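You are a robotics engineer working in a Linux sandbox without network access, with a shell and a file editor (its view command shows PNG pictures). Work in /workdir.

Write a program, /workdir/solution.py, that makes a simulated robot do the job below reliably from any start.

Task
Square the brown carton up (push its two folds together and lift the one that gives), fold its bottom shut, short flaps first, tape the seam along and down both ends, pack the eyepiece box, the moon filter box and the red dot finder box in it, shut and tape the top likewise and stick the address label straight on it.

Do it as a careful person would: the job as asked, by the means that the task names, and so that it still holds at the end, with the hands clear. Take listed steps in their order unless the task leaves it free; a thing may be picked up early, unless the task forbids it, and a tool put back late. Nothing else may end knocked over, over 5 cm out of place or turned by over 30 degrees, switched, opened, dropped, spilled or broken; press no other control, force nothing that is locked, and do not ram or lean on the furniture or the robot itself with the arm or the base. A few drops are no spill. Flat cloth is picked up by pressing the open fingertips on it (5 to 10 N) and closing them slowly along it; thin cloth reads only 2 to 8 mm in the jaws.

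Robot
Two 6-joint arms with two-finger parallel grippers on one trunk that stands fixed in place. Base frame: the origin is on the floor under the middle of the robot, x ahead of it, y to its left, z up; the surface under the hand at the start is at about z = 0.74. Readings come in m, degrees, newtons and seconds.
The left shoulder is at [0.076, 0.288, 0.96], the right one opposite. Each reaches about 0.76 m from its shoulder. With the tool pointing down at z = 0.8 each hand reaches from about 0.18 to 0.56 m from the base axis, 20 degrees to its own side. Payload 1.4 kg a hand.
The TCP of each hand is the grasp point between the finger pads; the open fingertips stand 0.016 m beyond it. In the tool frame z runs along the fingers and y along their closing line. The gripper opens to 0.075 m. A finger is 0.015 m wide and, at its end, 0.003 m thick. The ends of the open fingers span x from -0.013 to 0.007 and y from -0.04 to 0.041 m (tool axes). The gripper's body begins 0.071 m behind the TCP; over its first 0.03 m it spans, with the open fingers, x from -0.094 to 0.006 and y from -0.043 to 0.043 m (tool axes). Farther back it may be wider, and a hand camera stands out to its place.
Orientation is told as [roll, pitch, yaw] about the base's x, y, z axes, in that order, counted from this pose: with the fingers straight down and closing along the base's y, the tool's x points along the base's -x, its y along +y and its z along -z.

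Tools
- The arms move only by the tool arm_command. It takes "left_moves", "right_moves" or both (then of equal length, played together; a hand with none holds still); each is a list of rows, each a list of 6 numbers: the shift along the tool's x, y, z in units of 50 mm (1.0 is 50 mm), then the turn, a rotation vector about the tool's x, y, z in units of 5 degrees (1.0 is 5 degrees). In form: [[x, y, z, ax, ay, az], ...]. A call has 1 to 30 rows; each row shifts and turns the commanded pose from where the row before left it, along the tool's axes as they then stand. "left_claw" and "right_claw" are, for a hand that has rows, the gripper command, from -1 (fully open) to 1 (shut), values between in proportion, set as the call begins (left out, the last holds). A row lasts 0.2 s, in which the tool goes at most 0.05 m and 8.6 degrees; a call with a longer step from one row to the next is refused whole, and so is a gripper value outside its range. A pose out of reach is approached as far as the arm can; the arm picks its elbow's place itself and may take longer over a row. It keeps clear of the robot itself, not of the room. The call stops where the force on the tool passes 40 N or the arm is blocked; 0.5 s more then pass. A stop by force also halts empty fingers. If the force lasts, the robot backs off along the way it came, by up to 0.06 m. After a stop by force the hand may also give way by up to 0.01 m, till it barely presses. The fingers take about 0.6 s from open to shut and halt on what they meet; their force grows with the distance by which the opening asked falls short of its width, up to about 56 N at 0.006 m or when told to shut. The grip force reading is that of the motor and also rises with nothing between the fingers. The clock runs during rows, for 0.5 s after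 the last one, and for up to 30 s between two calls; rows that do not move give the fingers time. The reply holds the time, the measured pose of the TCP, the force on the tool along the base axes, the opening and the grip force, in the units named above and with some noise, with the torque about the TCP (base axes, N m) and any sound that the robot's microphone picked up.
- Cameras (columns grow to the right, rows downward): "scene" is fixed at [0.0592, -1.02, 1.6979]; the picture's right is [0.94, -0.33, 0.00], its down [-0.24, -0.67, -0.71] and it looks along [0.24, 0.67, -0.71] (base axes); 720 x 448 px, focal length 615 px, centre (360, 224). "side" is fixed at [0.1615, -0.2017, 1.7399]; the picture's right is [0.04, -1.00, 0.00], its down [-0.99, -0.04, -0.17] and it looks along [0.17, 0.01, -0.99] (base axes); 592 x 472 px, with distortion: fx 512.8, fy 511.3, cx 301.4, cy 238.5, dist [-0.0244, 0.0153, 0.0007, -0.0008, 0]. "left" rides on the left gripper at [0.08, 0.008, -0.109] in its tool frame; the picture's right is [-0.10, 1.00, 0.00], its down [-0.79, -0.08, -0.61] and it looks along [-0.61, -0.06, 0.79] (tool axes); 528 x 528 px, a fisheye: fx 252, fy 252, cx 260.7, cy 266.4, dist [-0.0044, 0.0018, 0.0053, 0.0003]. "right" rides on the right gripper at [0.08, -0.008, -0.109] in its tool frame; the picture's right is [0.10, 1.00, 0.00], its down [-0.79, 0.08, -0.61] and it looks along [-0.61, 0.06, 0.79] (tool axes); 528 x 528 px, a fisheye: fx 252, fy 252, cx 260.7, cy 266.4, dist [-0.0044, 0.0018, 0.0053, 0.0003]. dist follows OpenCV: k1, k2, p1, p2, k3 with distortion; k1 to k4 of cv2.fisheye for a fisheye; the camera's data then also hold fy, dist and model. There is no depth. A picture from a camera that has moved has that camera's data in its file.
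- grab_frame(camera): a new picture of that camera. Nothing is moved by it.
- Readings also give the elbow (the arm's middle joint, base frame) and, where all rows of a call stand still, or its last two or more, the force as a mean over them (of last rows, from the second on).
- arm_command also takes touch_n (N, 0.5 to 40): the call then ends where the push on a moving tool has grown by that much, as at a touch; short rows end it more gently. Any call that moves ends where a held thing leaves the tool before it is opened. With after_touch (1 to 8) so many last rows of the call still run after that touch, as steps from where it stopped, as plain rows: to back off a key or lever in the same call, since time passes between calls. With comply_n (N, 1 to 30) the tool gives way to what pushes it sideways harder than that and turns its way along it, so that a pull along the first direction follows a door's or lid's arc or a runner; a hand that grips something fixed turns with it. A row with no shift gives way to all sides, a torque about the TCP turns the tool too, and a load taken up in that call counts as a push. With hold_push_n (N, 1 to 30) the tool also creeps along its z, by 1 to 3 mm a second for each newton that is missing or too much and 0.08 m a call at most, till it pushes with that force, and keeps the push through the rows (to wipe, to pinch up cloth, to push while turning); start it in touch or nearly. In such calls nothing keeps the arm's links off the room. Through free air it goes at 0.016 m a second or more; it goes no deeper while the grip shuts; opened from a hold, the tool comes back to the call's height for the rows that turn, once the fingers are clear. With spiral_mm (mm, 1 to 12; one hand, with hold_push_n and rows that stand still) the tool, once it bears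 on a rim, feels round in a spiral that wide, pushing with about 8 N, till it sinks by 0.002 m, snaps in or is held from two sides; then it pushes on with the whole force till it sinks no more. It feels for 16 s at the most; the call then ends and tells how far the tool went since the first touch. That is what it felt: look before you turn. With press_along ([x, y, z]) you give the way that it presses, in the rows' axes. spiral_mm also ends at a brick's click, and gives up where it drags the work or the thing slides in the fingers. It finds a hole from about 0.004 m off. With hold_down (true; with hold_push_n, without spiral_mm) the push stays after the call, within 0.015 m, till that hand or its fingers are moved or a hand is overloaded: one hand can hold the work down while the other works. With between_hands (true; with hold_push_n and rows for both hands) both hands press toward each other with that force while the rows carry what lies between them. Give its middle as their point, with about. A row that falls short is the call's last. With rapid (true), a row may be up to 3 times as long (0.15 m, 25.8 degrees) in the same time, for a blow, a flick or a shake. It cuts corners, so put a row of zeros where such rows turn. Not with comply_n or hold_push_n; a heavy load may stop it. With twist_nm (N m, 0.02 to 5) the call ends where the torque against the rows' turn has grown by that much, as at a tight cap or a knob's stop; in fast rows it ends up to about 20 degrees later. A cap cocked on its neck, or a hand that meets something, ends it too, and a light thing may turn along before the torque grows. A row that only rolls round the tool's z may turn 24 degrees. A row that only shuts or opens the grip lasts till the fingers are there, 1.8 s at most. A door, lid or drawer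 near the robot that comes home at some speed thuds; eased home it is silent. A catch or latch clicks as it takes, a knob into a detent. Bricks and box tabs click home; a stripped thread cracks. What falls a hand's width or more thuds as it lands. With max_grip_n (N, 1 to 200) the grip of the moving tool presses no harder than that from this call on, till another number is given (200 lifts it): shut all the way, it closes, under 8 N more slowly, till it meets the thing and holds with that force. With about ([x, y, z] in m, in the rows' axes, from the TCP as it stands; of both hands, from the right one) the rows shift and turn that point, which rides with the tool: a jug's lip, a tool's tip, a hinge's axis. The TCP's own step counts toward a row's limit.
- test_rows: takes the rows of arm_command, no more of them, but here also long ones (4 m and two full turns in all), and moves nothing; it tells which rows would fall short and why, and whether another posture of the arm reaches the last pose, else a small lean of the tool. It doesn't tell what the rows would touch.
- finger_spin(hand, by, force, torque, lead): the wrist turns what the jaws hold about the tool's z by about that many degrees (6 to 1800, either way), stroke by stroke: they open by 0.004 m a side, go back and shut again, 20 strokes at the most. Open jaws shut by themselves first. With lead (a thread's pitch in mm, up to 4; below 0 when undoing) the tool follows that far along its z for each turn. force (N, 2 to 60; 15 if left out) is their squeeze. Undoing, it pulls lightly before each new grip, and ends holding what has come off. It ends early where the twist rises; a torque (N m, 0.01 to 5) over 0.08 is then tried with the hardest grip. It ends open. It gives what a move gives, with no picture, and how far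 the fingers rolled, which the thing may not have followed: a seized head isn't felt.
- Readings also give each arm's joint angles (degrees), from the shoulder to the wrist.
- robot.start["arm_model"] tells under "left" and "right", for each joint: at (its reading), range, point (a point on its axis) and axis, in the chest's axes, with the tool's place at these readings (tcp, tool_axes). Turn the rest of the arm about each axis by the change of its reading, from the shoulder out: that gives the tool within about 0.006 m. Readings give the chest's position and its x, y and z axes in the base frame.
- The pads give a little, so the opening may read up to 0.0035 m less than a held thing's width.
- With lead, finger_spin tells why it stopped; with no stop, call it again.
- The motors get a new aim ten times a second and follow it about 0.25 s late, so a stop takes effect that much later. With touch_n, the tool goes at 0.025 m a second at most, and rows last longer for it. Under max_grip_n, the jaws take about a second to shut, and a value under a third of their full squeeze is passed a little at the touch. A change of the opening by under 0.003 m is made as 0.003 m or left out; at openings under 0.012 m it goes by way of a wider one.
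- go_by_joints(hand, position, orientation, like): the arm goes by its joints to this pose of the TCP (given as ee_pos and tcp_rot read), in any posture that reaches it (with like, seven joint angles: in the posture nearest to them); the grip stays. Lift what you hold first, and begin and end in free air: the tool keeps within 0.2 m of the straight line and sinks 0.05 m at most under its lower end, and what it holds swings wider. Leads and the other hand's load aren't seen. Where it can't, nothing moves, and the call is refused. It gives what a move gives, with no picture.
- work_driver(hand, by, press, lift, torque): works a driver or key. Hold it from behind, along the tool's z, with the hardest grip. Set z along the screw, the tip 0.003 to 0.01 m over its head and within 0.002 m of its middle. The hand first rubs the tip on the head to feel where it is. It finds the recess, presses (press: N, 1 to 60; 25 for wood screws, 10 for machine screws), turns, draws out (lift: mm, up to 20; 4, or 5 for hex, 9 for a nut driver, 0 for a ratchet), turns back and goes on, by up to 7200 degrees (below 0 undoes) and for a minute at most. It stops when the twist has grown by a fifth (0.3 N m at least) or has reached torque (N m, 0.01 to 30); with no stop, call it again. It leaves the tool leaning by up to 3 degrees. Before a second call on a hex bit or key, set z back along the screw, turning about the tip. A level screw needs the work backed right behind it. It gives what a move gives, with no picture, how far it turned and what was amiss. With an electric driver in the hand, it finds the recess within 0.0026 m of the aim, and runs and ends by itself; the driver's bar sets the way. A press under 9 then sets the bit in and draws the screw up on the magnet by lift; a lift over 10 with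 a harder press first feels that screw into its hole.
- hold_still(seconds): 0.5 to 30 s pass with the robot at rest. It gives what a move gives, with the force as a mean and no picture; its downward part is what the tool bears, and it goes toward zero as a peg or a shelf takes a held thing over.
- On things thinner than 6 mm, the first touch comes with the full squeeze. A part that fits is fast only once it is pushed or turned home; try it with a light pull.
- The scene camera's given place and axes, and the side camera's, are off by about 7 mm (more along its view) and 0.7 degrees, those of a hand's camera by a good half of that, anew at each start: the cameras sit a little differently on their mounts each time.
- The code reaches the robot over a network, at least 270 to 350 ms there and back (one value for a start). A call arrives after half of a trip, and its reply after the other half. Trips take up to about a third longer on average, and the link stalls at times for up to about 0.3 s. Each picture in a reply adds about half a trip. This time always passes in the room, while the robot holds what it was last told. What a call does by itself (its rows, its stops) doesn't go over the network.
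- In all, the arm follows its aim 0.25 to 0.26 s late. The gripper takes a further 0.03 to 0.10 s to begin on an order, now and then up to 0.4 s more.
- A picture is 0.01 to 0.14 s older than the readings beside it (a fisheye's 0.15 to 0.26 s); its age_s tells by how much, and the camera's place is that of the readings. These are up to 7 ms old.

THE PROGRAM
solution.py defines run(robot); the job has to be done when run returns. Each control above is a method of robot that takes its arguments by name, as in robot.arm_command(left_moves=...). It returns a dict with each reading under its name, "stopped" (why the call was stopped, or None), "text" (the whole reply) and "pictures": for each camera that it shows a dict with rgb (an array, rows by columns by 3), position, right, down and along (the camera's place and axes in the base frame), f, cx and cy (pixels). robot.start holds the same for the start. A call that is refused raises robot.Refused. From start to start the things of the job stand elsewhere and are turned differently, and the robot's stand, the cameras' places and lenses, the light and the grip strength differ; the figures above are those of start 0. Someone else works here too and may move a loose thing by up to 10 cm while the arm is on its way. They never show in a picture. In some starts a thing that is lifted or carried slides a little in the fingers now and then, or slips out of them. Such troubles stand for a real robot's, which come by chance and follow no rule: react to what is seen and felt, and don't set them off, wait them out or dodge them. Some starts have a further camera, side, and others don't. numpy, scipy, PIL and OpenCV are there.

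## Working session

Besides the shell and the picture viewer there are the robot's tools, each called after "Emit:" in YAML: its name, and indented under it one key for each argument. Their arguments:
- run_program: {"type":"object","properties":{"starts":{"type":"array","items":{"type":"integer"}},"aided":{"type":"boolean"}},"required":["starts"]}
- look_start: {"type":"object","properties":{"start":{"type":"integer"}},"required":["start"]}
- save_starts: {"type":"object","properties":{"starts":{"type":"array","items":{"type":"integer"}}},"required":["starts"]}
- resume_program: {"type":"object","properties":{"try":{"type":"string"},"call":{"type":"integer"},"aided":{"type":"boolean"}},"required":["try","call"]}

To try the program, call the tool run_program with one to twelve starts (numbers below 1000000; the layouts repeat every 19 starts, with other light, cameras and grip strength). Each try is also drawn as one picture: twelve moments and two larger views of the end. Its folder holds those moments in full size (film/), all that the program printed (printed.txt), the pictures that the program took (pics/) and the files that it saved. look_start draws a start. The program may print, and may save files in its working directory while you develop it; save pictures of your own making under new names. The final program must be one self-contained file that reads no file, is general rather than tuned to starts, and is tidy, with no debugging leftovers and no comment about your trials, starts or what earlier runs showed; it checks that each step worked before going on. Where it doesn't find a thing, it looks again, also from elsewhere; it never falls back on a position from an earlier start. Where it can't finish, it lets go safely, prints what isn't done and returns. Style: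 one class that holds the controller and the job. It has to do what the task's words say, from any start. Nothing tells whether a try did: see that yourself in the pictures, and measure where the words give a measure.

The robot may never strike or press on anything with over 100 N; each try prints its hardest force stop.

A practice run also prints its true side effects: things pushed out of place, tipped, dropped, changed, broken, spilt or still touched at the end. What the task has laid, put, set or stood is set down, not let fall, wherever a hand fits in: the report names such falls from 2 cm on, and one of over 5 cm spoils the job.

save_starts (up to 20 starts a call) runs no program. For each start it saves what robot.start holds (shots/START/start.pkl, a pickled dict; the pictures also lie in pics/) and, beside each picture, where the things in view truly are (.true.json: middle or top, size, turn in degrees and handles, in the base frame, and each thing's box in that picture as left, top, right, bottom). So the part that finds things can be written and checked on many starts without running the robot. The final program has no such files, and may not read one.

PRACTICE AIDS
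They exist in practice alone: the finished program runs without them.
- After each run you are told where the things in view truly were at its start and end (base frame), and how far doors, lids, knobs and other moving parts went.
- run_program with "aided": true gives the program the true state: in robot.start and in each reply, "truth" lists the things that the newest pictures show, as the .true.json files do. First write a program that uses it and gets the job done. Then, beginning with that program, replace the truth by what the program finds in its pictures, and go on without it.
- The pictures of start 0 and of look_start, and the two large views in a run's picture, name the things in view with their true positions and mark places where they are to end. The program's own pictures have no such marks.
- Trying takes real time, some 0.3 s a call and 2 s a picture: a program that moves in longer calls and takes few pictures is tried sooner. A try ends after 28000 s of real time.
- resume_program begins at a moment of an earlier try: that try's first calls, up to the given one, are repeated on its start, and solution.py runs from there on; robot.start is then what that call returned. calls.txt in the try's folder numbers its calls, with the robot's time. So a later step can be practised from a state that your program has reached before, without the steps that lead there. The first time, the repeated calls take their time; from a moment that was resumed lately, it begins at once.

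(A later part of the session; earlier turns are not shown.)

```bash
cd /workdir; sed -n 278,514p src/g_job.py
```

```text
        self.settle({reach: reach.steps[1] for reach in reaches})
        angles, goal, wall = [np.mean([fold.start for fold in folds])], folds[0].goal, self.carton.boxes[folds[0].flap].axes
        lead = angles[0] - 8
        for fold in folds:
            fold.effort = 0.0
        while angles[-1] < goal - 4 and (len(angles) < 7 or angles[-1] > angles[-6] + 5):
            lead = min(lead + 16, angles[-1] + 16, goal)
            steps = {reach: reach.step(lead) for reach in reaches}
            if not self.follow({reach: [step] for reach, step in steps.items()}, 0.06):
                break
            tips = {reach: self.where(reach, step, FLEX) for reach, step in steps.items()}
            shift = sum(tips[reach] - reach.point for reach in reaches if reach not in folds) * np.ones(3) @ wall[:, 1] * wall[:, 1]
            angles.append(np.mean([fold.angle(tips[fold] - shift) for fold in folds]))
            for reach in reaches:
                miss = (reach.step(angles[-1]).point - tips[reach]) @ wall
                reach.bias = np.clip(reach.bias + wall @ (miss * (0.7, 0.5, 0.25)), -0.04, 0.04)
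            for fold in folds:
                fold.effort = np.clip(fold.effort + 0.1 * (lead - angles[-1]), -1, 5)
        self.call("hold_still", seconds=seconds)
        for reach in reaches:
            reach.bias = ZERO
        back = np.linspace(angles[-1], 0.45 * angles[-1], 5)
        self.follow({reach: [*(reach.step(angle, 0.003) for angle in back), reach.step(back[-1], 0.02, 0.02)] for reach in reaches}, STEADY)
        rest, flaps = np.interp(seconds, (0, 4, 10), (0.52, 0.6, 0.63)) * angles[-1], [fold.flap for fold in folds]
        self.track(flaps_at(self.carton, flaps, rest), scans=[(FLAPS + flap, np.arange(-4, rest + 25, 4)) for flap in flaps])
        return angles[-1]

    def grip(self, hand, force=200):
        """Opens or shuts a hand where it stands and returns the opening that it reaches."""
        self.hands[hand.name] = hand
        claw = 1 if hand.held else 1 - 2 * hand.width / OPEN
        self.call("arm_command", **{f"{hand.name}_moves": [[0] * 6] * 4, f"{hand.name}_claw": claw}, max_grip_n=force)
        return self.reading[f"{hand.name}_grip_width"]

    def fold(self, flaps, least, seconds):
        """Folds each of the flaps that is not yet at the least angle."""
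        for flap in flaps:
            if self.carton.state[FLAPS + flap] < least:
                felt = self.bend([folding(self.hands, self.carton, name, flap) for name in HANDS], seconds)
                if flap in ENDS and felt < 15 and max(self.carton.state[FLAPS + FAR], self.carton.state[FLAPS + NEAR]) > -3:
                    self.spread()
                self.check_flaps([flap], least)

    def spread(self):
        """Bends the long flaps out, so that the short ones no longer catch on them."""
        reaches = self.best_way([spreading(self.hands, self.carton, aside) for aside in (0, 0.04)])
        self.begin(*reaches)
        with self.pinch(*reaches):
            self.carry_on(reaches, 2, -1)
        self.track(flaps_at(self.carton, (FAR, NEAR), -7), scans=[(FLAPS + flap, range(-28, 9, 4)) for flap in (FAR, NEAR)])

    def check_flaps(self, flaps, least):
        if min(self.carton.state[FLAPS + flap] for flap in flaps) < least:
            raise Unfinished("a flap is not folded far enough")

    def fold_short_flaps(self):
        """The long flaps only get over the short ones if those rest level."""
        self.bring_to_station()
        self.fold(ENDS, 30, 0.5)
        for _ in range(2):
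            self.bend([overfolding(self.hands, self.carton)], 9)
            if min(self.carton.state[FLAPS + flap] for flap in ENDS) > 86:
                return
        self.check_flaps(ENDS, 80)

    def fold_long_flaps(self):
        self.bring_to_station()
        self.fold((FAR, NEAR), FOLDED, 2)

    # ------------------------------------------------------------ taking things and putting them down

    def take(self, name, hand, ways, width, weight=0.0, force=200):
        """Takes a thing in the best of the given ways and lifts it."""
        self.park(OTHER[hand])
        reach, = self.best_way([[way] for way in ways], [name], beside=True)
        self.begin(reach)
        thing = self.aim_at(name, reach)
        above, around = reach.steps[:2]
        self.follow({reach: [above, around._replace(point=around.point + 0.012 * Z)]}, STEADY)
        self.settle({reach: around})
        arm = self.arm(hand)
        if abs(self.grip(reach.hand.set(width, in_tool(thing, arm.tcp, arm.axes), weight), force) - width) > 0.007:
            self.grip(reach.hand)
            self.follow({reach: [above]}, STEADY)
            raise Unfinished(f"the fingers missed the {name}")
        self.load = Load(name, hand, self.things.pop(name), reach.hand.width)
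        self.follow({reach: [above]}, 0.06)

    def set_down(self, reach, opening):
        """Lowers the load from the last step of the reach, which is just above its place, and lets go."""
        holding, last = reach.hand, reach.steps[-1]
        self.hands[holding.name] = holding.set(holding.width, holding.held)
        self.follow({reach: [last._replace(point=last.point - (HOVER + 0.006) * Z)]})
        self.grip(holding.set(opening))
        self.things[self.load.name], self.load = holding.held.posed(last.point - HOVER * Z, last.twist).changed([4, 5], 0), None
        self.follow({reach: reach.steps[::-1]}, 0.12)

    def put(self, target):
        reach = placing(self.hands[self.load.hand], [raised(target, 0.06), raised(target, HOVER)])
        self.begin(reach)
        self.close_in({reach: reach.steps[0]})
        self.carry_on([reach], 1, speed=STEADY)
        self.set_down(reach, self.load.opening)

    def park(self, *names):
        self.begin(*self.best_way([[waiting(self.hands[name]) for name in names]], (), len(names) == 1))

    # ------------------------------------------------------------ packing

    def stowage(self, name):
        """The place for a box: beside the first one that was packed, or on top of it."""
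        (along, *rest), offset = STOWAGE[name], self.packed[0][0] if self.packed else 0
        return along + np.clip(0.7 * offset, -0.005, 0.006), *rest

    def stowing_costs(self, name, carton):
        """What it costs to stow the box with each of the grips."""
        box, boxes, costs = Thing(solid, ZERO, shape=self.things[name].state[6:]), self.boxes(name, "carton") + carton.boxes, {}
        for grip in STOWING_GRIPS:
            holding = self.hands[LEFT].set(box.state[6] + 0.006, in_tool(box, *box_grip(box, *grip)))
            costs[grip] = self.rated(stowing(holding, carton, *self.stowage(name)), lambda reach: plan([reach], boxes), 30)[0]
        return costs

    def box_ways(self, boxes, costs):
        """Ways to take a box, given in one or more poses, with each of the grips, whose further costs are given."""
        for (grip, cost), flip in itertools.product(costs.items(), (0, 180)):
            reach = taking(self.hands[LEFT].set(boxes[0].state[6] + 0.008 + 0.3 * boxes[0].state[8]), [box.changed(3, box.yaw + flip) for box in boxes],
                           box_grip(boxes[0], *grip))
            reach.dislike += cost
            yield reach

    def taking_cost(self, name, boxes, costs, carton):
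        return min(plan([way], self.boxes(name, "carton") + carton.boxes) for way in self.box_ways(boxes, costs))

    def packing_place(self):
        """A place for the open carton where the left hand can reach its floor and, if possible, the goods beside it."""
        station, options = flaps_at(self.cheapest(self.stations(RESTING), lambda _: 0), range(4, 8), 90), []
        for x, y, yaw in itertools.product(np.arange(0.3, 0.53, 0.02), np.arange(-0.21, 0.02, 0.02), range(105, 156, 10)):
            carton = station.changed([0, 1, 3], (x, y, yaw))
            beyond = max(np.hypot(x - 0.06, y - 0.3) - 0.49, 0)
            if beyond < 0.1 and self.inside_edge(carton, 0.11, 0.08) > -0.01 and (room := self.room(carton, "carton")) > 0.025:
                options.append(((beyond / 0.035) ** 2 + (max(0.08 - room, 0) / 0.02) ** 2 + (norm(carton.centre - station.centre) / 0.1) ** 2, carton))

        def rate(carton):
            total = plan(squeezing(self.hands, [carton], ZERO, 1), self.boxes("carton"))
            for name in GOODS:
                if total < np.inf:
                    costs = self.stowing_costs(name, carton)
                    total += min(self.taking_cost(name, [self.things[name]], costs, carton), min(costs.values()) + 9)
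            return total

        return self.cheapest(options, rate)

    def restage(self, name, costs):
        """Moves a box to a free place on the table from which it can be taken for stowing."""
        box, options = self.things[name], []
        for x, y, yaw in itertools.product(np.arange(0.26, 0.5, 0.03), np.arange(0.1, 0.42, 0.03), range(-90, 91, 30)):
            there = box.changed(slice(4), (x, y, TABLE + box.state[8] / 2, box.yaw + yaw))
            if self.inside_edge(there, 0.02, 0.05) > 0.02 and self.room(there, name) > 0.03:
                options.append(((norm(there.centre - box.centre) / 0.15) ** 2 + (yaw / 90) ** 2, there))
        leans = {(lean, box.state[7] / 2): (lean / 30) ** 2 for lean in range(-45, 31, 15)}
        there = self.cheapest(options, lambda there: self.taking_cost(name, [there], costs, self.carton)
                              + self.taking_cost(name, [box, there], leans, self.carton))
        self.take(name, LEFT, self.box_ways([box, there], leans), box.state[6], force=35)
        self.put(there)
        self.find(name, LEFT)

    def lay_flat(self, name):
        """Tips a box that has fallen on its side back onto its face."""
        box, size, ways = self.things[name], GOODS[name][0], []
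        for way in (box.axes[:, 1], -box.axes[:, 1]):
            flat = box.changed([0, 1, 2, 6, 7, 8], (*(box.centre + 0.036 * way + (size[2] - box.state[8]) / 2 * Z), *size))
            ways.append((max(0.01 - self.room(raised(flat, BOARD[2]), name), 0) / 0.002, (tipping(self.hands[LEFT], box, way), flat)))
        self.park(RIGHT)
        reach, flat = self.cheapest(ways, lambda way: self.plan(way[0], but=[name], beside=True))
        self.begin(reach)
        self.settle({reach: reach.steps[1]})
        self.carry_on([reach], 2)
        self.things[name] = flat
        self.find(name, LEFT)
        if self.things[name].state[8] > size[2]:
            raise Unfinished(f"the {name} stays on its side")

    def lower_in(self, name):
        if self.things[name].state[8] > GOODS[name][0][2]:
            self.lay_flat(name)
        width, costs = self.things[name].state[6], self.stowing_costs(name, self.carton)
        if self.taking_cost(name, [self.things[name]], costs, self.carton) > min(costs.values()) + 7:
            self.restage(name, costs)
        self.take(name, LEFT, self.box_ways([self.things[name]], costs), width, force=35)
        reach = self.cheapest(stowing(self.hands[LEFT], self.carton, *self.stowage(name)), lambda reach: self.plan(reach, beside=True), 30)
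        self.begin(reach)
        self.aim_at("carton", reach)
        self.settle({reach: reach.steps[1]}, STEADY)
        self.carry_on([reach], 2, speed=0.06)
        if self.where(reach, reach.steps[2])[2] > reach.steps[2].point[2] + 0.025:
            self.follow({reach: reach.steps[1::-1]}, STEADY)
            raise Unfinished(f"the {name} caught on its way into the carton")
        self.set_down(reach, width + 0.006)

    def stow(self, name):
        def place():
            return (self.things[name].centre - self.carton.centre) @ self.carton.axes

        def inside():
            return (abs(place()) < vec(LENGTH, WIDTH, HEIGHT) / 2).all()

        try:
            self.find(name, LEFT)
        except Unfinished:
            if not inside():  # A box that was set down inside and shows nowhere else lies in the shade of the walls.
                raise
        if not inside():
            self.lower_in(name)
            sight = self.track(self.carton, sides={LEFT: Z})
            box, score = sight.locate([raised(self.things[name], -0.008)], (0.035, 0.035, 30), (0.01, 0.01, 0.004, 5), self.carton.boxes)
            if score < 0.25:
                raise Unfinished(f"the {name} does not show in the carton")
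            self.things[name] = box
        self.packed.append(place())
        del self.things[name]

    # ------------------------------------------------------------ taping

    def gun_rest(self):
        """A place near the gun's own where it lies turned so that it can be taken for taping."""
        home, options = self.gun_home or self.things["gun"], []
        for x, y, yaw in itertools.product(np.arange(-0.09, 0.03, 0.02), np.arange(-0.02, 0.09, 0.02), range(35, 76, 10)):
            gun = home.changed([0, 1, 3], (*(home.centre[:2] + (x, y)), yaw))
            if self.inside_edge(gun, 0, 0) > 0.06:
                options.append(((max(0.12 - self.room(gun, "gun"), 0) / 0.03) ** 2 + (np.hypot(x, y - 0.02) / 0.05) ** 2, gun))
        boxes = self.boxes("gun")
        return self.cheapest(options, lambda gun: sum(plan(self.gun_ways([gun], grip), boxes) for grip in (TURNING_GRIP, TAPING_GRIP)), 60)

    def gun_aside(self):
        """A place for the gun farther from the middle of the table."""
        gun = self.things["gun"]
        places = [gun.changed(slice(4), gun.state[:4] + (x, y, 0, yaw))
```

```bash
cd /workdir; cat src/f_control.py
```

```text
# ---------------------------------------------------------------- the controller and the job

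FAST, STEADY, GENTLE = 0.24, 0.09, 0.045
FLEX = vec(0.18, 0.07, 0.05, 0.07, 0.25, 0.2)  # By this share of its lag a loaded joint stays behind its reading.
JOINT_FRICTION = np.radians([0.22, 0.55, 0.55, 0.45, 0.4, 0.4])
SURVEY = (((0.33, 0.2, 1.02), (0, -10, 0)), ((0.42, 0.25, 0.96), (0, 0, 0)), ((0.4, 0.15, 1.0), (-40, -20, 0)),
          ((0.38, 0.1, 1.0), (-30, -15, 20)), ((0.4, 0.1, 1.0), (-85, -45, 0)))
SIDES = {LEFT: vec(-0.3, 1, 1.1), RIGHT: vec(0.1, -1, 1.1)}
OTHER_SIDES = {LEFT: vec(-0.6, 0.5, 1.3), RIGHT: vec(-0.7, -0.6, 1.2)}
ABOVE = {LEFT: Z, RIGHT: SIDES[RIGHT]}

Load = namedtuple("Load", "name hand origin opening")


class Unfinished(Exception):
    """A step that could not be done."""


class Job:
    def __init__(self, robot):
        self.robot, self.reading = robot, robot.start
        self.calibration = Calibration()
        self.hands = {name: Hand(name, self.calibration, OPEN) for name in HANDS}
        self.aim = {name: self.read_joints(name) for name in HANDS}
        self.play = {name: np.zeros(6) for name in HANDS}
        self.things = {name: Thing(parts, (0.15, 0.41, TABLE)) for name, parts in (("table", table_parts), ("wall", wall_parts))}
        self.sounds, self.astray, self.load, self.gun_home, self.packed = "", set(), None, None, []
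        self.begun, self.failed, self.best_stations = (), (), {}
        self.scene_eye = vec(*robot.start["pictures"]["scene"]["position"])

    # ------------------------------------------------------------ moving

    def call(self, control, **arguments):
        try:
            reply = getattr(self.robot, control)(**arguments)
        except self.robot.Refused as refusal:
            raise Unfinished(f"the robot refused {control}: {refusal}") from refusal
        self.reading, self.sounds = {**self.reading, **reply}, self.sounds + reply.get("heard", "")
        return reply

    def read_joints(self, name):
        axes = Rotation.from_euler("xyz", self.reading[f"{name}_tcp_rot"], degrees=True).as_matrix() @ TOOL_DOWN
        return inverse(name, vec(*self.reading[f"{name}_ee_pos"]), axes)

    def joints(self, name):
        return self.read_joints(name) + self.calibration.offsets(name)

    def arm(self, name):
        return forward(name, self.joints(name))

    def spheres(self, name):
        return self.hands[name].spheres(self.joints(name))

    def boxes(self, *but):
        return TRUNK + [box for name, thing in self.things.items() if name not in but for box in thing.boxes]

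    def move(self, paths, speed=FAST, rest=0, **options):
        """Leads the tools straight from one set of joint angles to the next. Returns whether nothing stopped them."""
        if not all(np.isfinite(path).all() for path in paths.values()):
            raise Unfinished("a place is out of reach")
        poses, aims = {}, {}
        for name, path in paths.items():
            aims[name] = [self.aim[name]]
            for order in self.hands[name].order(np.array(path)):
                change = order - aims[name][-1] + self.play[name]
                self.play[name] = np.clip(self.play[name] + 2 * change, -JOINT_FRICTION, JOINT_FRICTION)
                aims[name].append(order + self.play[name])
            poses[name] = forward(name, np.array(aims[name]))
        spin = min(42, 15 + 150 * speed)
        times = np.max([np.maximum(norm(np.diff(arm.tcp, axis=0)) / speed, apart(arm.axes[1:], arm.axes[:-1]) / spin)
                        for arm in poses.values()], 0)
        times = np.r_[0, np.cumsum(times + 1e-6)]
        ticks = np.r_[np.linspace(0, times[-1], int(times[-1] / 0.2) + 2), [times[-1]] * rest]
        rows = {}
        for name, arm in poses.items():
            tcp, axes = interp1d(times, arm.tcp, axis=0)(ticks), Slerp(times, Rotation.from_matrix(arm.axes))(ticks)
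            rows[name] = np.hstack([axes[:-1].inv().apply(np.diff(tcp, axis=0)) / 0.05,
                                    (axes[:-1].inv() * axes[1:]).as_rotvec(degrees=True) / 5])
            self.aim[name] = aims[name][-1]
        for first in range(0, len(ticks) - 1, 30):
            moves = {f"{name}_moves": rows[name][first:first + 30].tolist() for name in paths}
            claws = {f"{name}_claw": 1 if self.hands[name].held else 1 - 2 * self.hands[name].width / OPEN for name in paths}
            reply = self.call("arm_command", **moves, **claws, **options)
            ended = reply["stopped"] or "out of reach" in reply["text"]
            if ended:
                self.astray.update(HANDS if reply["stopped"] else paths)
                self.aim.update({name: self.read_joints(name) for name in (HANDS if reply["stopped"] else paths)})
            self.check_hold()
            if ended:
                return False
        return True

    def check_hold(self):
        """Ends the step if the load has slipped out of the fingers, and notes that it lies somewhere below them."""
        if self.load and self.reading[f"{self.load.hand}_grip_width"] < self.hands[self.load.hand].width - 0.008:
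            (name, hand, origin, opening), self.load = self.load, None
            arm = self.arm(hand)
            self.things[name] = origin.changed(slice(2), (arm.tcp + arm.axes @ self.hands[hand].held.centre)[:2])
            self.hands[hand] = self.hands[hand].set(opening)
            raise Unfinished(f"the {name} slipped out of the fingers")

    def routes(self, goals):
        """Moves that bring the hands to their goals through free air: together if they can, else one by one."""
        boxes = self.boxes()
        for care, order in itertools.product(((0.025, 0.2), (0.008, 0.22), (0.008, 0.4)), itertools.permutations(goals)):
            now, paths = {name: self.joints(name) for name in HANDS}, {}
            for name in order:
                other = OTHER[name]
                path = route(self.hands[name], now[name], goals[name], boxes, self.hands[other].spheres(now[other]), *care)
                if path is None:
                    break
                paths[name], now[name] = resampled(path, 30), goals[name]
            else:
                if len(paths) == 2:
                    gaps = between_spheres(*(self.hands[name].spheres(path) for name, path in paths.items())).min(1)
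                    if gaps.min() > min(0.03, gaps[0] - 0.003, gaps[-1] - 0.003):
                        return [paths]
                return [{name: path} for name, path in paths.items()]
        raise Unfinished("no free way was found for the hands")

    def travel(self, goals, rest=0):
        for _ in range(3):
            if all(self.move({name: path[1:] for name, path in paths.items()}, rest=rest) for paths in self.routes(goals)):
                for name in self.astray & set(goals):  # After a stop the commanded pose is known only roughly.
                    self.astray.remove(name)
                    aim = forward(name, self.aim[name])
                    angles = Rotation.from_matrix(aim.axes @ TOOL_DOWN).as_euler("xyz", degrees=True)
                    self.call("go_by_joints", hand=name, position=aim.tcp.tolist(), orientation=angles.tolist())
                return
        raise Unfinished("the hands were stopped on their way")

    def plan(self, *reaches, but=(), beside=False):
        """Plans the reaches among all things but the named ones and, if asked, beside the other hand as it stands."""
        parked = [self.spheres(OTHER[reaches[0].hand.name])] if beside else []
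        for reach in reaches:
            reach.prefer(self.joints(reach.hand.name))
            reach.shun(self.failed)
        return plan(reaches, self.boxes(*but), parked)

    def approach(self, reaches, rest=0):
        """Brings the hands of planned reaches to their first steps."""
        if any(reach.axes is None for reach in reaches):
            raise Unfinished("the hands cannot get at the work")
        self.hands.update({reach.hand.name: reach.hand for reach in reaches})
        self.travel({reach.hand.name: reach.joints(reach.steps[0])[0] for reach in reaches}, rest)

    def begin(self, *reaches):
        """Begins a piece of work, and keeps its reaches in mind in case it fails."""
        self.begun = reaches
        self.approach(reaches)

    def where(self, reach, step, flex=0):
        """Where the point is that the hand is to bring to the step."""
        name = reach.hand.name
        arm = forward(name, self.joints(name) - flex * (self.aim[name] - self.read_joints(name)))
        return arm.tcp + reach.working_point(step, arm.axes)

    def follow(self, steps, speed=GENTLE, gain=0.0, rest=0, **options):
        """Takes each reach through its steps; with a gain, makes up for that share of the miss from then on."""
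        done = self.move({reach.hand.name: [reach.joints(step)[1] for step in path] for reach, path in steps.items()},
                         speed, rest, **options)
        for reach, path in steps.items():
            reach.bias = np.clip(reach.bias + np.dot(gain, path[-1].point - self.where(reach, path[-1])), -0.03, 0.03)
        return done

    def close_in(self, steps, speed=GENTLE, within=0.0025):
        """Brings each reach to its step in free air and returns the largest miss that is left."""
        for _ in range(3):
            self.follow({reach: [step] for reach, step in steps.items()}, speed, gain=0.8)
            miss = max(norm(step.point - self.where(reach, step)) for reach, step in steps.items())
            if miss < within:
                break
        return miss

    def settle(self, steps, speed=GENTLE):
        if self.close_in(steps, speed) > 0.02:
            raise Unfinished("a hand did not get to its place")

    def feel(self, steps, speed=0.035):
        """Presses on each step's place and, along the force, takes where the hand comes to rest for that place."""
        self.follow({reach: [step] for reach, step in steps.items()}, speed)
        for reach, step in steps.items():
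            way = unit(step.force)
            reach.bias = reach.bias + way * dot(self.where(reach, step) - step.point - reach.bias, way)

    def withdraw(self, shifts, speed=0.12):
        """Shifts hands from where they are, with no push left in them, and says whether they got there."""
        goals = {name: inverse(name, self.arm(name).tcp + shift, self.arm(name).axes) for name, shift in shifts.items()}
        paths = {name: [goal] for name, goal in goals.items() if np.isfinite(goal).all()}
        return bool(paths) and (self.move(paths, speed) or self.move(paths, speed)) and len(paths) == len(goals)

    def carry_on(self, reaches, first, last=None, speed=GENTLE, **options):
        return self.follow({reach: reach.steps[first:last] for reach in reaches}, speed, **options)

    # ------------------------------------------------------------ looking

    def view(self, camera):
        picture = self.call("grab_frame", camera=camera)["pictures"][camera]
        view = View(camera, picture, self.read_joints(camera) if camera in HANDS else None)
        view.readings = {name: (self.hands[name], self.read_joints(name)) for name in HANDS}
        return view

    def sight(self, views):
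        sight = Sight(views, self.calibration)
        for view in sight.views:
            spheres = [hand.spheres(joints + self.calibration.offsets(name)) for name, (hand, joints) in view.readings.items()]
            view.mask(*(np.concatenate(column) for column in zip(*spheres)))
        return sight

    def face(self, target, sides, away):
        """Turns the hands' cameras to the target, as nearly as can be from the given sides."""
        at, reaches = vec(0.04, 0, away), []
        for name, side in sides.items():
            toward = ANY @ unit(vec(0.08, 0, -0.109) - at)
            reaches.append(Reach(self.hands[name], [Step(target)], ANY, 12 * (1 - toward @ unit(side)), at, 0.03))
            reaches[-1].prefer(self.joints(name))
        line = Rotation.align_vectors([self.scene_eye - target], [X])[0].as_matrix()
        parked = [self.spheres(name) for name in HANDS if name not in sides]
        for clear in ([Box(target + 0.3 * line[:, 0], vec(0.3, 0.04, 0.04), line)], []):
            if plan(reaches, self.boxes() + clear, parked) < FEASIBLE:
                self.approach(reaches, rest=1)
                return

    def look(self, target, sides=SIDES, away=0.21):
        self.face(target, sides, away)
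        return self.glance(sides)

    def glance(self, names=HANDS):
        return self.sight([self.view(camera) for camera in (*names, "scene")])

    def find_things(self, sight):
        """Each thing as the pictures show it, with the share of its outline that was found."""
        found = {name: self.find_box(sight, name) for name in GOODS}
        red = sight.spot("red", 0.03, (0.15, -0.7, 0.79), (0.7, -0.25, 0.79))
        for name, guess, spans in (
                ("board", Thing(solid, found["moon filter box"][0].centre * (X + Y) + (TABLE + BOARD[2] / 2) * Z,
                                found["eyepiece box"][0].yaw, shape=BOARD), (0.016, 0.016, 10)),
                ("gun", Thing(gun_parts, (red[0] + 0.03, red[1], TABLE + 0.029), colour="red"), (0.11, 0.06, 30)),
                ("feeder", Thing(feeder_parts, (0.55, 0.18, TABLE + 0.075), -90, colour="white"), (0.15, 0.18, 45)),
                ("sign", Thing(sign_parts, (0.65, -0.15, TABLE), colour="white"), (0.15, 0.2, 0)),
                ("carton", Thing(carton_parts, (0.42, -0.2, GROUND + 0.0026), -80, 0, 90, [2] + [0] * 8), (0.15, 0.15, 30))):
            found[name] = sight.locate([guess], spans, others=[box for thing, _ in found.values() for box in thing.boxes])
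        return found

    @staticmethod
    def find_box(sight, name):
        size, colour = GOODS[name]
        z = TABLE + BOARD[2] + size[2] / 2
        place = sight.spot(colour, 0.02, (0.15, -0.15, z), (0.65, 0.5, z))
        return sight.locate([Thing(solid, place, shape=size, colour=colour)], (0.016, 0.016, 90), count=2)

    def find_table(self, sight):
        """Finds the table's front edge and its end at the wall, which lie at about the same distances from the card."""
        table = Thing(table_parts, self.things["sign"].centre + vec(-0.385, 0.64, 0))
        for index in (0, 1):
            table = sight.scan(table, index, table.state[index] + np.arange(-0.06, 0.06, 0.004), self.boxes("table", "wall"))
        self.things.update(table=table, wall=Thing(wall_parts, table.centre))

    def survey(self):
        """Looks at the table from several places, finds all things and calibrates the arms by what they saw."""
        for shift in (ZERO, vec(-0.04, 0.03, 0.04)):
            views = []
            for position, (yaw, pitch, roll) in SURVEY:
                self.travel({name: inverse(name, (position + shift) * vec(1, side, 1) + 0.07 * (side - 1) * Y,
                                           turn(Z, side * yaw) @ turn(Y, pitch) @ turn(X, side * roll) @ TOOL_DOWN)
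                             for name, side in SIDE.items()}, rest=1)
                views += [self.view(name) for name in HANDS]
            for name in HANDS:
                self.calibration.learn_mounting([view for view in views if view.name == name])
            sight = self.sight(views + [self.view("scene")])
            sight.tie()
            found = self.find_things(sight)
            things, scores = sight.fit([thing for thing, _ in found.values()], [ON_TABLE] * len(found),
                                       reaches=(8, 6, 4, 3, 2, 2), keep=True)
            if min(scores) > 0.4:
                sight.teach(self.calibration)
                self.things.update(zip(found, things))
                self.find_table(sight)
                return
        raise Unfinished("not all things were found on the table")

    def find_carton(self, sight, guesses, spans, scans):
        others, lies, opened = self.boxes("carton", "table"), guesses[0].state[5] > 0, len(guesses) > 1 or guesses[0].state[CORNER] > 15
        spread = np.r_[ON_TABLE + (0, 0, 0.005 * (lies and opened), 0), 0, 0, 5 * opened, [0 if lies else 3] * 8]
        carton, score = sight.locate(guesses, spans, spread, others, 5 if len(guesses) > 1 else 2)
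        for index, values in scans:
            other = sight.scan(carton, index, values, others)
            if abs(other.state[index] - carton.state[index]) > 4:
                ((carton,), (score,)), ((other,), (better,)) = (sight.fit([each], [spread], others) for each in (carton, other))
                if better > score + 0.005:
                    carton, score = other, better
        if lies:
            corner = np.clip(carton.state[CORNER], 2, 135)
            carton = carton.changed([2, CORNER], (GROUND + WIDTH / 2 * sin(corner), corner))
        return carton, score

    def track(self, *guesses, scans=(), instead=None, sides=SIDES, away=0.21):
        """Finds the carton near one of the guesses, or else as it is instead; scans holds (index, values) for unsure angles."""
        self.carton = guesses[0]
        for sides, least, turned in ((sides, 0.46, 35), (OTHER_SIDES, 0.38, 90)):
            sight, fits = self.look(self.carton.centre + 0.03 * Z, sides, away), []
            for spans in ((0.035, 0.035, 10), (0.14, 0.14, turned)):
                fits += [self.find_carton(sight, guesses, spans, scans)] + [self.find_carton(sight, [each], spans, ()) for each in [instead] if each]
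                carton, score = max(fits, key=lambda pair: pair[1])
                if score > 0.5:
                    break
            if score > least:
                self.carton = carton
                return sight
        raise Unfinished("the carton was lost from sight")

    def look_around(self, sight, name, spread):
        """Places for a loose thing anywhere around its last one, each with its score."""
        thing, others = self.things[name], self.boxes(name, "table")
        for guess in resting(thing, GOODS[name][0]) if name in GOODS else [thing]:
            found, score = sight.locate([guess], (0.13, 0.13, 90), spread, others, 5)
            if name not in GOODS:
                yield found, score
            elif (distance(found.centre * (X + Y) + TABLE * Z, self.things["board"].boxes) < 0.002) == (guess.centre[2] - guess.state[8] / 2 > GROUND):
                yield found, score - 0.05 * (guess.state[8] > GOODS[name][0][2])

    def find(self, name, hand):
        """Finds a loose thing anew: near where it was, or else anywhere around."""
        for sides, least in (({hand: SIDES[hand]}, 0.42), (OTHER_SIDES, 0.33), (ABOVE, 0.3)):
            thing, spread = self.things[name], ON_TABLE + (0, 0, 0.004 * (name in GOODS and len(sides) > 1), 0)
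            sight = self.look(thing.centre, sides, 0.17)
            fits = [sight.locate([thing], (0.028, 0.028, 25), spread, self.boxes(name, "table"))]
            if fits[0][1] < 0.6:
                fits += self.look_around(sight, name, spread)
            found, score = max(fits, key=lambda pair: pair[1])
            if score > least:
                self.things[name] = found
                if len(sides) > 1 or norm(found.centre - thing.centre) < 0.03:
                    return
        raise Unfinished(f"the {name} was lost from sight")

    def aim_at(self, name, reach):
        """Looks at a thing from the first step of the reach, and fits the reach to where its hand sees the thing."""
        self.settle({reach: reach.steps[0]})
        thing, sight, others = self.things[name], self.glance([reach.hand.name]), self.boxes(name, "table")
        found, score = sight.locate([thing], (0.014, 0.014, 6), others=others, count=2)
        if score < 0.45:
            found, score = max((found, score), sight.locate([thing], (0.11, 0.11, 20), others=others), key=lambda pair: pair[1])
        if score < 0.3 or norm(found.centre - thing.centre) > 0.025 or abs(found.yaw - thing.yaw) > 12:
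            raise Unfinished(f"the {name} is no longer where it was")
        reach.move_with(thing, found)
        return found

    @property
    def carton(self):
        return self.things["carton"]

    @carton.setter
    def carton(self, carton):
        self.things["carton"] = carton
```

```bash
cd /workdir; cat src/d_planning.py src/b_things.py
```

```text
# ---------------------------------------------------------------- planning

ZERO = np.zeros(3)
JOINT_TRAVEL = vec(0.45, 0.4, 0.3, 0.33, 0.33, 0.3)
FEASIBLE = 30
GRIPPER = 68  # So many of an arm's spheres are the gripper, which the robot keeps wide of its trunk.

# The point to be at. With a way, the fingertips lead along it; work holds the boxes of the thing being worked on.
Step = namedtuple("Step", "point way force twist work", defaults=(None, ZERO, np.eye(3), ()))


def orientations(step, spins):
    """Orientations of the tool, evenly spread between straight down and level."""
    return np.concatenate([turn(heading(azimuth), lean) @ turn(Z, np.arange(0, 360, 360 / spins)) @ TOOL_DOWN
                           for lean in np.arange(0, 89, step)
                           for azimuth in np.linspace(0, 360, max(1, int(360 * sin(lean) / step)), endpoint=False)])


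ANY = orientations(9, 24)
ANY_LEAN = np.degrees(np.arccos(np.minimum(-ANY[:, 2, 2], 1)))


def apart(axes, other):
    """The angle between orientations."""
    return np.degrees(np.arccos(np.clip(((axes * other).sum((-1, -2)) - 1) / 2, -1, 1)))


def clearance(spheres, boxes):
    """The gap from each of an arm's spheres to the boxes. The last eight, above the elbow, can only meet the other arm."""
    centres, radii = spheres
    gaps = distance(centres, boxes) - radii
    gaps[..., -8:] = 1
    return gaps


def between_spheres(own, other):
    """For each of the own spheres the gap to the nearest of the others."""
    (a, own_radii), (b, other_radii) = own, other
    a, b = np.float32(a), np.float32(b)
    gaps = b @ np.swapaxes(-2 * a, -1, -2)
    gaps += dot(a, a)[..., None, :]
    gaps += dot(b, b)[..., None]
    np.sqrt(np.abs(gaps, out=gaps), out=gaps)
    gaps -= np.float32(other_radii)[:, None]
    return gaps.min(-2) - own_radii


def forearm(spheres):
    """The spheres of the forearm and the elbow, which the robot keeps clear of its other arm even in commanded poses."""
    return spheres[0][..., -17:-8, :], spheres[1][-17:-8]


class Hand:
    """A hand with its opening and what it holds: a thing, given in the tool's frame, of some weight."""

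    def __init__(self, name, calibration, width=0.0, held=None, weight=0.0):
        self.name, self.calibration, self.width, self.held, self.weight = name, calibration, width, held, weight
        self.tool = hand_spheres(name, width)
        if held:
            self.tool = np.vstack([self.tool, np.insert(held.points, 3, 0.002, 1)])

    def set(self, width, held=None, weight=0.0):
        return Hand(self.name, self.calibration, width, held, weight)

    def spheres(self, joints):
        return arm_spheres(self.name, joints, self.tool)

    def order(self, joints):
        """The readings to ask for, so that the joints truly stand so under the load."""
        if self.held:
            arm = forward(self.name, joints)
            joints = joints + levers(arm, arm.tcp + arm.axes @ self.held.centre) @ Z * self.weight / JOINT_STIFFNESS
        return joints - self.calibration.offsets(self.name)


class Reach:
    """A hand that is to pass through steps, in one of the orientations offered, with a point of its tool."""

    def __init__(self, hand, steps, offered, dislike=0, at=ZERO, berth=0.012):
        self.hand, self.steps, self.offered, self.at, self.berth = hand, steps, offered, at, berth
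        self.dislike = dislike + np.zeros(len(offered))
        self.axes, self.bias, self.cost = offered[0] if len(offered) == 1 else None, ZERO, np.inf

    def prefer(self, joints):
        """Prefers the orientations in which the first step is a short way from these joint angles."""
        way = norm((self.joints(self.steps[0], self.offered)[0] - joints) * JOINT_TRAVEL)
        self.dislike = self.dislike + np.nan_to_num(way / 0.6) ** 2

    def shun(self, failed):
        """Dislikes the orientations near those of reaches in which this hand has failed."""
        for reach in failed:
            if reach.hand.name == self.hand.name and reach.axes is not None:
                self.dislike = self.dislike + 6 * np.exp(-(apart(self.offered, reach.axes) / 25) ** 2)

    def move_with(self, thing, moved):
        """Shifts and turns the steps along with a thing."""
        twist = moved.axes @ thing.axes.T
        self.steps = [step._replace(point=moved.centre + twist @ (step.point - thing.centre), twist=twist @ step.twist)
                      for step in self.steps]

    def working_point(self, step, axes):
        return axes @ self.at if step.way is None else fingertip(axes, step.way, self.hand.width)

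    def joints(self, step, axes=None):
        """The joint angles at the step, and those from which the soft joints give way to them under its force."""
        axes, point = step.twist @ (self.axes if axes is None else axes), step.point + self.bias
        joints = inverse(self.hand.name, point - self.working_point(step, axes), axes)
        return joints, joints + levers(forward(self.hand.name, joints), point) @ step.force / JOINT_STIFFNESS

    def strain(self):
        """What each orientation costs by dislike, by nearness to the joints' limits and by giving way."""
        cost, fit = np.full(len(self.offered), np.inf), np.flatnonzero(self.dislike < FEASIBLE)
        room, lag = np.full(len(fit), 90.0), np.zeros(len(fit))
        for step in self.steps:
            joints, pushing = self.joints(step, self.offered[fit])
            order = self.hand.order(pushing)
            room = np.minimum(room, np.minimum(leeway(self.hand.order(joints)), leeway(order) + 3))
            lag = np.maximum(lag, norm(forward(self.hand.name, order).tcp - forward(self.hand.name, joints).tcp))
            fit, room, lag = fit[room > 4], room[room > 4], lag[room > 4]
        cost[fit] = self.dislike[fit] + (np.maximum(18 - room, 0) / 6) ** 2 + (np.maximum(lag - 0.085, 0) / 0.022) ** 2
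        return cost

    def postures(self, step, axes):
        """The arm's spheres at the step as it truly stands and as it is commanded."""
        joints, pushing = self.joints(step, axes)
        return self.hand.spheres(joints), self.hand.spheres(self.hand.order(pushing))

    def crowding(self, index, axes, boxes, others):
        """By how much the hand comes too near to the boxes, the work and the other arm at a step, for each orientation."""
        step = self.steps[min(index, len(self.steps) - 1)]
        spheres, commanded = self.postures(step, axes)
        berth = np.clip(0.13 * norm(spheres[0] - step.point) - 0.003, -0.003, self.berth)
        berth[..., -17:] = np.minimum(berth[..., -17:], 0.012)
        lacks = [berth - clearance(spheres, boxes + list(step.work)), 0.024 - clearance(commanded, TRUNK)[..., :GRIPPER]]
        for other, other_commanded in (places[min(index, len(places) - 1)] for places in others):
            lacks += [self.berth - between_spheres(spheres, other), 0.012 - between_spheres(forearm(commanded), other_commanded),
                      0.012 - between_spheres(commanded, forearm(other_commanded))]
        return np.hstack(lacks).max(1, initial=0)

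    def choose(self, strain, boxes, others):
        """The least cost and its orientation. Those that can no longer win are dropped step by step."""
        order, best = np.argsort(strain), (FEASIBLE, None)
        for chunk in np.split(order, [8, 40, *range(168, len(order), 256)]):
            cost = strain[chunk]
            for index in reversed(range(max(len(places) for places in [self.steps] + others))):
                chunk, cost = chunk[cost < best[0] - 0.05], cost[cost < best[0] - 0.05]
                if not len(chunk):
                    break
                cost = np.maximum(cost, strain[chunk] + (self.crowding(index, self.offered[chunk], boxes, others) / 0.003) ** 2)
            else:
                best = min(best, (cost.min(), self.offered[chunk[cost.argmin()]]), key=lambda pair: pair[0])
        return best


def plan(reaches, boxes, parked=()):
    """Gives each reach its orientation and returns the cost, which is infinite if they cannot be done."""
    strains, least = {reach: reach.strain() for reach in reaches}, np.inf
    for order in itertools.permutations(reaches):
        others, choices = [[(spheres, spheres)] for spheres in parked], {}
        for reach in order:
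            cost, axes = reach.choose(strains[reach], boxes, others)
            if axes is None:
                break
            choices[reach] = cost, axes
            others.append([reach.postures(step, axes) for step in reach.steps])
        if not choices:
            break
        if len(choices) == len(reaches) and sum(cost for cost, _ in choices.values()) < least:
            least = sum(cost for cost, _ in choices.values())
            for reach in reaches:
                reach.cost, reach.axes = choices[reach]
    return least


def resampled(path, count):
    lengths = np.r_[0, np.cumsum(norm(np.diff(path, axis=0) * JOINT_TRAVEL) + 1e-9)]
    return np.transpose([np.interp(np.linspace(0, lengths[-1], count), lengths, joint) for joint in np.transpose(path)])


def route(hand, start, goal, boxes, other, berth, detour):
    """Joint angles that lead the hand through free air from start to goal, or None."""
    def gaps(joints):
        spheres = hand.spheres(joints)
        return spheres[0], np.minimum(clearance(spheres, boxes), between_spheres(spheres, other))

    def free(joints):
        centres, gap = gaps(joints)
        needed = np.min([0.1 * norm(centres - place) + room - 0.004 for place, room in ends], 0)
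        return (gap > np.minimum(needed, berth)).all(-1)

    ends, nodes, chance = [gaps(start), gaps(goal)], [], np.random.default_rng(0)
    for arm in (forward(hand.name, start), forward(hand.name, goal)):
        for back, up in ((0.04, 0), (0.09, 0), (0, 0.05), (0, 0.11), (0, 0.18), (0.05, 0.05), (0.07, 0.12)):
            nodes.append(inverse(hand.name, arm.tcp - back * arm.axes[:, 2] + up * Z, arm.axes))
    high = [nodes[3], nodes[10], start, goal, inverse(hand.name, vec(0.3, 0.3 * SIDE[hand.name], 1.05), TOOL_DOWN)]
    high = np.array([node for node in high if np.isfinite(node).all()])
    scatter = chance.dirichlet(np.full(len(high), 0.5), 240) @ high + chance.normal(0, detour, (240, 6))
    nodes = np.vstack([nodes, scatter])
    nodes = nodes[leeway(hand.order(nodes)) > 3]
    nodes = np.vstack([start, goal, nodes[free(nodes)][:int(300 * detour)]])
    lengths, checked = norm((nodes[:, None] - nodes) * JOINT_TRAVEL) + 0.03, set()
    while len(checked) < 2000 * detour:
        before, path = dijkstra(lengths, indices=1, return_predecessors=True)[1], [0]
        if before[0] < 0:
            break
        while path[-1] != 1:
            path.append(before[path[-1]])
        for edge in zip(path, path[1:]):
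            if edge not in checked:
                checked.add(edge)
                if not free(np.linspace(*nodes[list(edge)], int(lengths[edge] / 0.018) + 2)).all():
                    lengths[edge] = lengths[edge[::-1]] = np.inf
                    break
        else:
            return nodes[path]
    return None

# ---------------------------------------------------------------- the things

LENGTH, WIDTH, HEIGHT, FLAP, PLY = 0.21, 0.15, 0.101, 0.075, 0.0035
HINGE, LID = (0.051, 0.047), 0.0527
GOODS = {"eyepiece box": ((0.044, 0.075, 0.044), "blue"),
         "moon filter box": ((0.045, 0.05, 0.025), "green"),
         "red dot finder box": ((0.04, 0.1, 0.04), "orange")}
BOARD = (0.19, 0.12, 0.009)
LABEL = (0.076, 0.114, 0.0006)
BUTT, REEL, ROLLER = vec(-0.14, -0.017, 0), vec(0.036, 0.01, 0), vec(0.1415, -0.05, 0)


@lru_cache(64)
def carton_parts(corner, *flaps):
    """Four walls, four upper flaps and four lower flaps, each four in the order -y, +x, +y, -x."""
    half_side = WIDTH / 2 * heading(corner)
    corners = [x * LENGTH / 2 * X + y * half_side for x, y in ((-1, -1), (1, -1), (1, 1), (-1, 1))]
    parts = [None] * 12
    for i in range(4):
        start, end = corners[i], corners[(i + 1) % 4]
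        middle, along, span = (start + end) / 2, unit(end - start), norm(end - start)
        out = vec(along[1], -along[0], 0)
        parts[i] = block(middle + out * PLY / 2, (span, PLY, HEIGHT), np.column_stack([along, -out, Z]))
        for index, up in ((i, Z), (4 + i, -Z)):
            way, face = up * cos(flaps[index]) - out * sin(flaps[index]), out * cos(flaps[index]) + up * sin(flaps[index])
            parts[4 + index] = block(middle + HINGE[i % 2] * up + FLAP / 2 * way + PLY / 2 * cos(flaps[index]) * out,
                                     (span - 0.008, PLY, FLAP), np.column_stack([along, face, way]))
    return parts


def drum(centre, radius, height, count):
    width = 2 * radius * np.tan(np.pi / 2 / count)
    return [block(centre, (2 * radius, width, height), turn(Z, 180 * i / count)) for i in range(count)]


def solid(*size):
    return [block((0, 0, 0), size)]


@lru_cache
def gun_parts():
    return [block((-0.088, -0.017, 0), (0.128, 0.02, 0.03)), *drum(REEL, 0.052, 0.047, 6),
            *drum(REEL, 0.035, 0.053, 5), block(ROLLER, (0.022, 0.022, 0.052))]


def feeder_parts():
    return [block((0, 0, 0), LABEL), block((0, 0.029, -0.039), (0.117, 0.107, 0.072))]


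def sign_parts():
    return [block((0.074, 0, 0.128), (0.002, 0.418, 0.296), turn(Y, 30))]


def table_parts():
    """The top, from its front corner at the room's wall."""
    return [block((0.4, -0.8, -0.02), (0.8, 1.6, 0.04))]


def wall_parts():
    return [block((0.4, 0.115, 0.5), (1.6, 0.2, 1.4))]


class Thing:
    """Boxes with a state: x, y, z, yaw, pitch, roll and the numbers that its shape depends on."""

    def __init__(self, parts, position, yaw=0, pitch=0, roll=0, shape=(), colour=None):
        self.parts, self.colour = parts, colour
        self.state = vec(*position, yaw, pitch, roll, *shape)

    @property
    def centre(self):
        return self.state[:3].copy()

    @property
    def yaw(self):
        return self.state[3]

    @property
    def axes(self):
        return Rotation.from_euler("ZYX", self.state[3:6], degrees=True).as_matrix()

    @property
    def boxes(self):
        return placed(self.parts(*self.state[6:]), self.centre, self.axes)

    @property
    def face(self):
        """Points on the upper face of its first box, which is the one that has its colour."""
        centre, half, axes = self.boxes[0]
        return centre + (vec(*itertools.product(*[np.linspace(-0.85, 0.85, 6)] * 2, [1])) * half) @ axes.T

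    @property
    def points(self):
        """Points along its edges."""
        return self.centre + edge_points(self.parts, *self.state[6:]) @ self.axes.T

    def changed(self, index, values):
        other = copy.copy(self)
        other.state = self.state.copy()
        other.state[index] = values
        return other

    def posed(self, centre, axes):
        return self.changed(slice(6), np.r_[centre, Rotation.from_matrix(axes).as_euler("ZYX", degrees=True)])


class Outline:
    """Points along the edges of a thing, which follow it when its state changes."""

    def __init__(self, thing, step):
        boxes, rows = thing.boxes, []
        for (index, box), axis in itertools.product(enumerate(boxes), range(3)):
            count = int(2 * box.half[axis] / step + 0.3)
            along, first, second = np.roll(np.eye(3), -axis, 0)
            for a, b, i in itertools.product((-first, first), (-second, second), range(count)):
                rows.append((index, a + b + along * ((2 * i + 1) / count - 1), along, a, b))
        self.owner = np.array([row[0] for row in rows])
        self.local = np.array([row[1:] for row in rows])
        points = self.of(thing)[:, 0]
        free = np.all([(self.owner == i) | (distance(points, [box]) > 0.0001) for i, box in enumerate(boxes)], 0)
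        self.owner, self.local = self.owner[free], self.local[free]

    def of(self, thing):
        """For each point: its place, the way of its edge and the normals of the two faces that meet there."""
        centres, halves, axes = (np.array(column)[self.owner] for column in zip(*thing.boxes))
        edges = self.local.copy()
        edges[:, 0] *= halves
        edges = edges @ np.swapaxes(axes, 1, 2)
        edges[:, 0] += centres
        return edges


@lru_cache(64)
def edge_points(parts, *shape):
    thing = Thing(parts, (0, 0, 0), shape=shape)
    return Outline(thing, 0.025).of(thing)[:, 0]


def resting(box, size):
    """How a box of this size may rest: on the table or on the board and, if it is a flat one, also on its side."""
    width, length, height = size
    sizes = [size, ((width + length) / 2, height, (width + length) / 2)][:1 + (height < min(width, length))]
    return [box.changed([2, 6, 7, 8], (TABLE + level + each[2] / 2, *each)) for each in sizes for level in (0, BOARD[2])]
```

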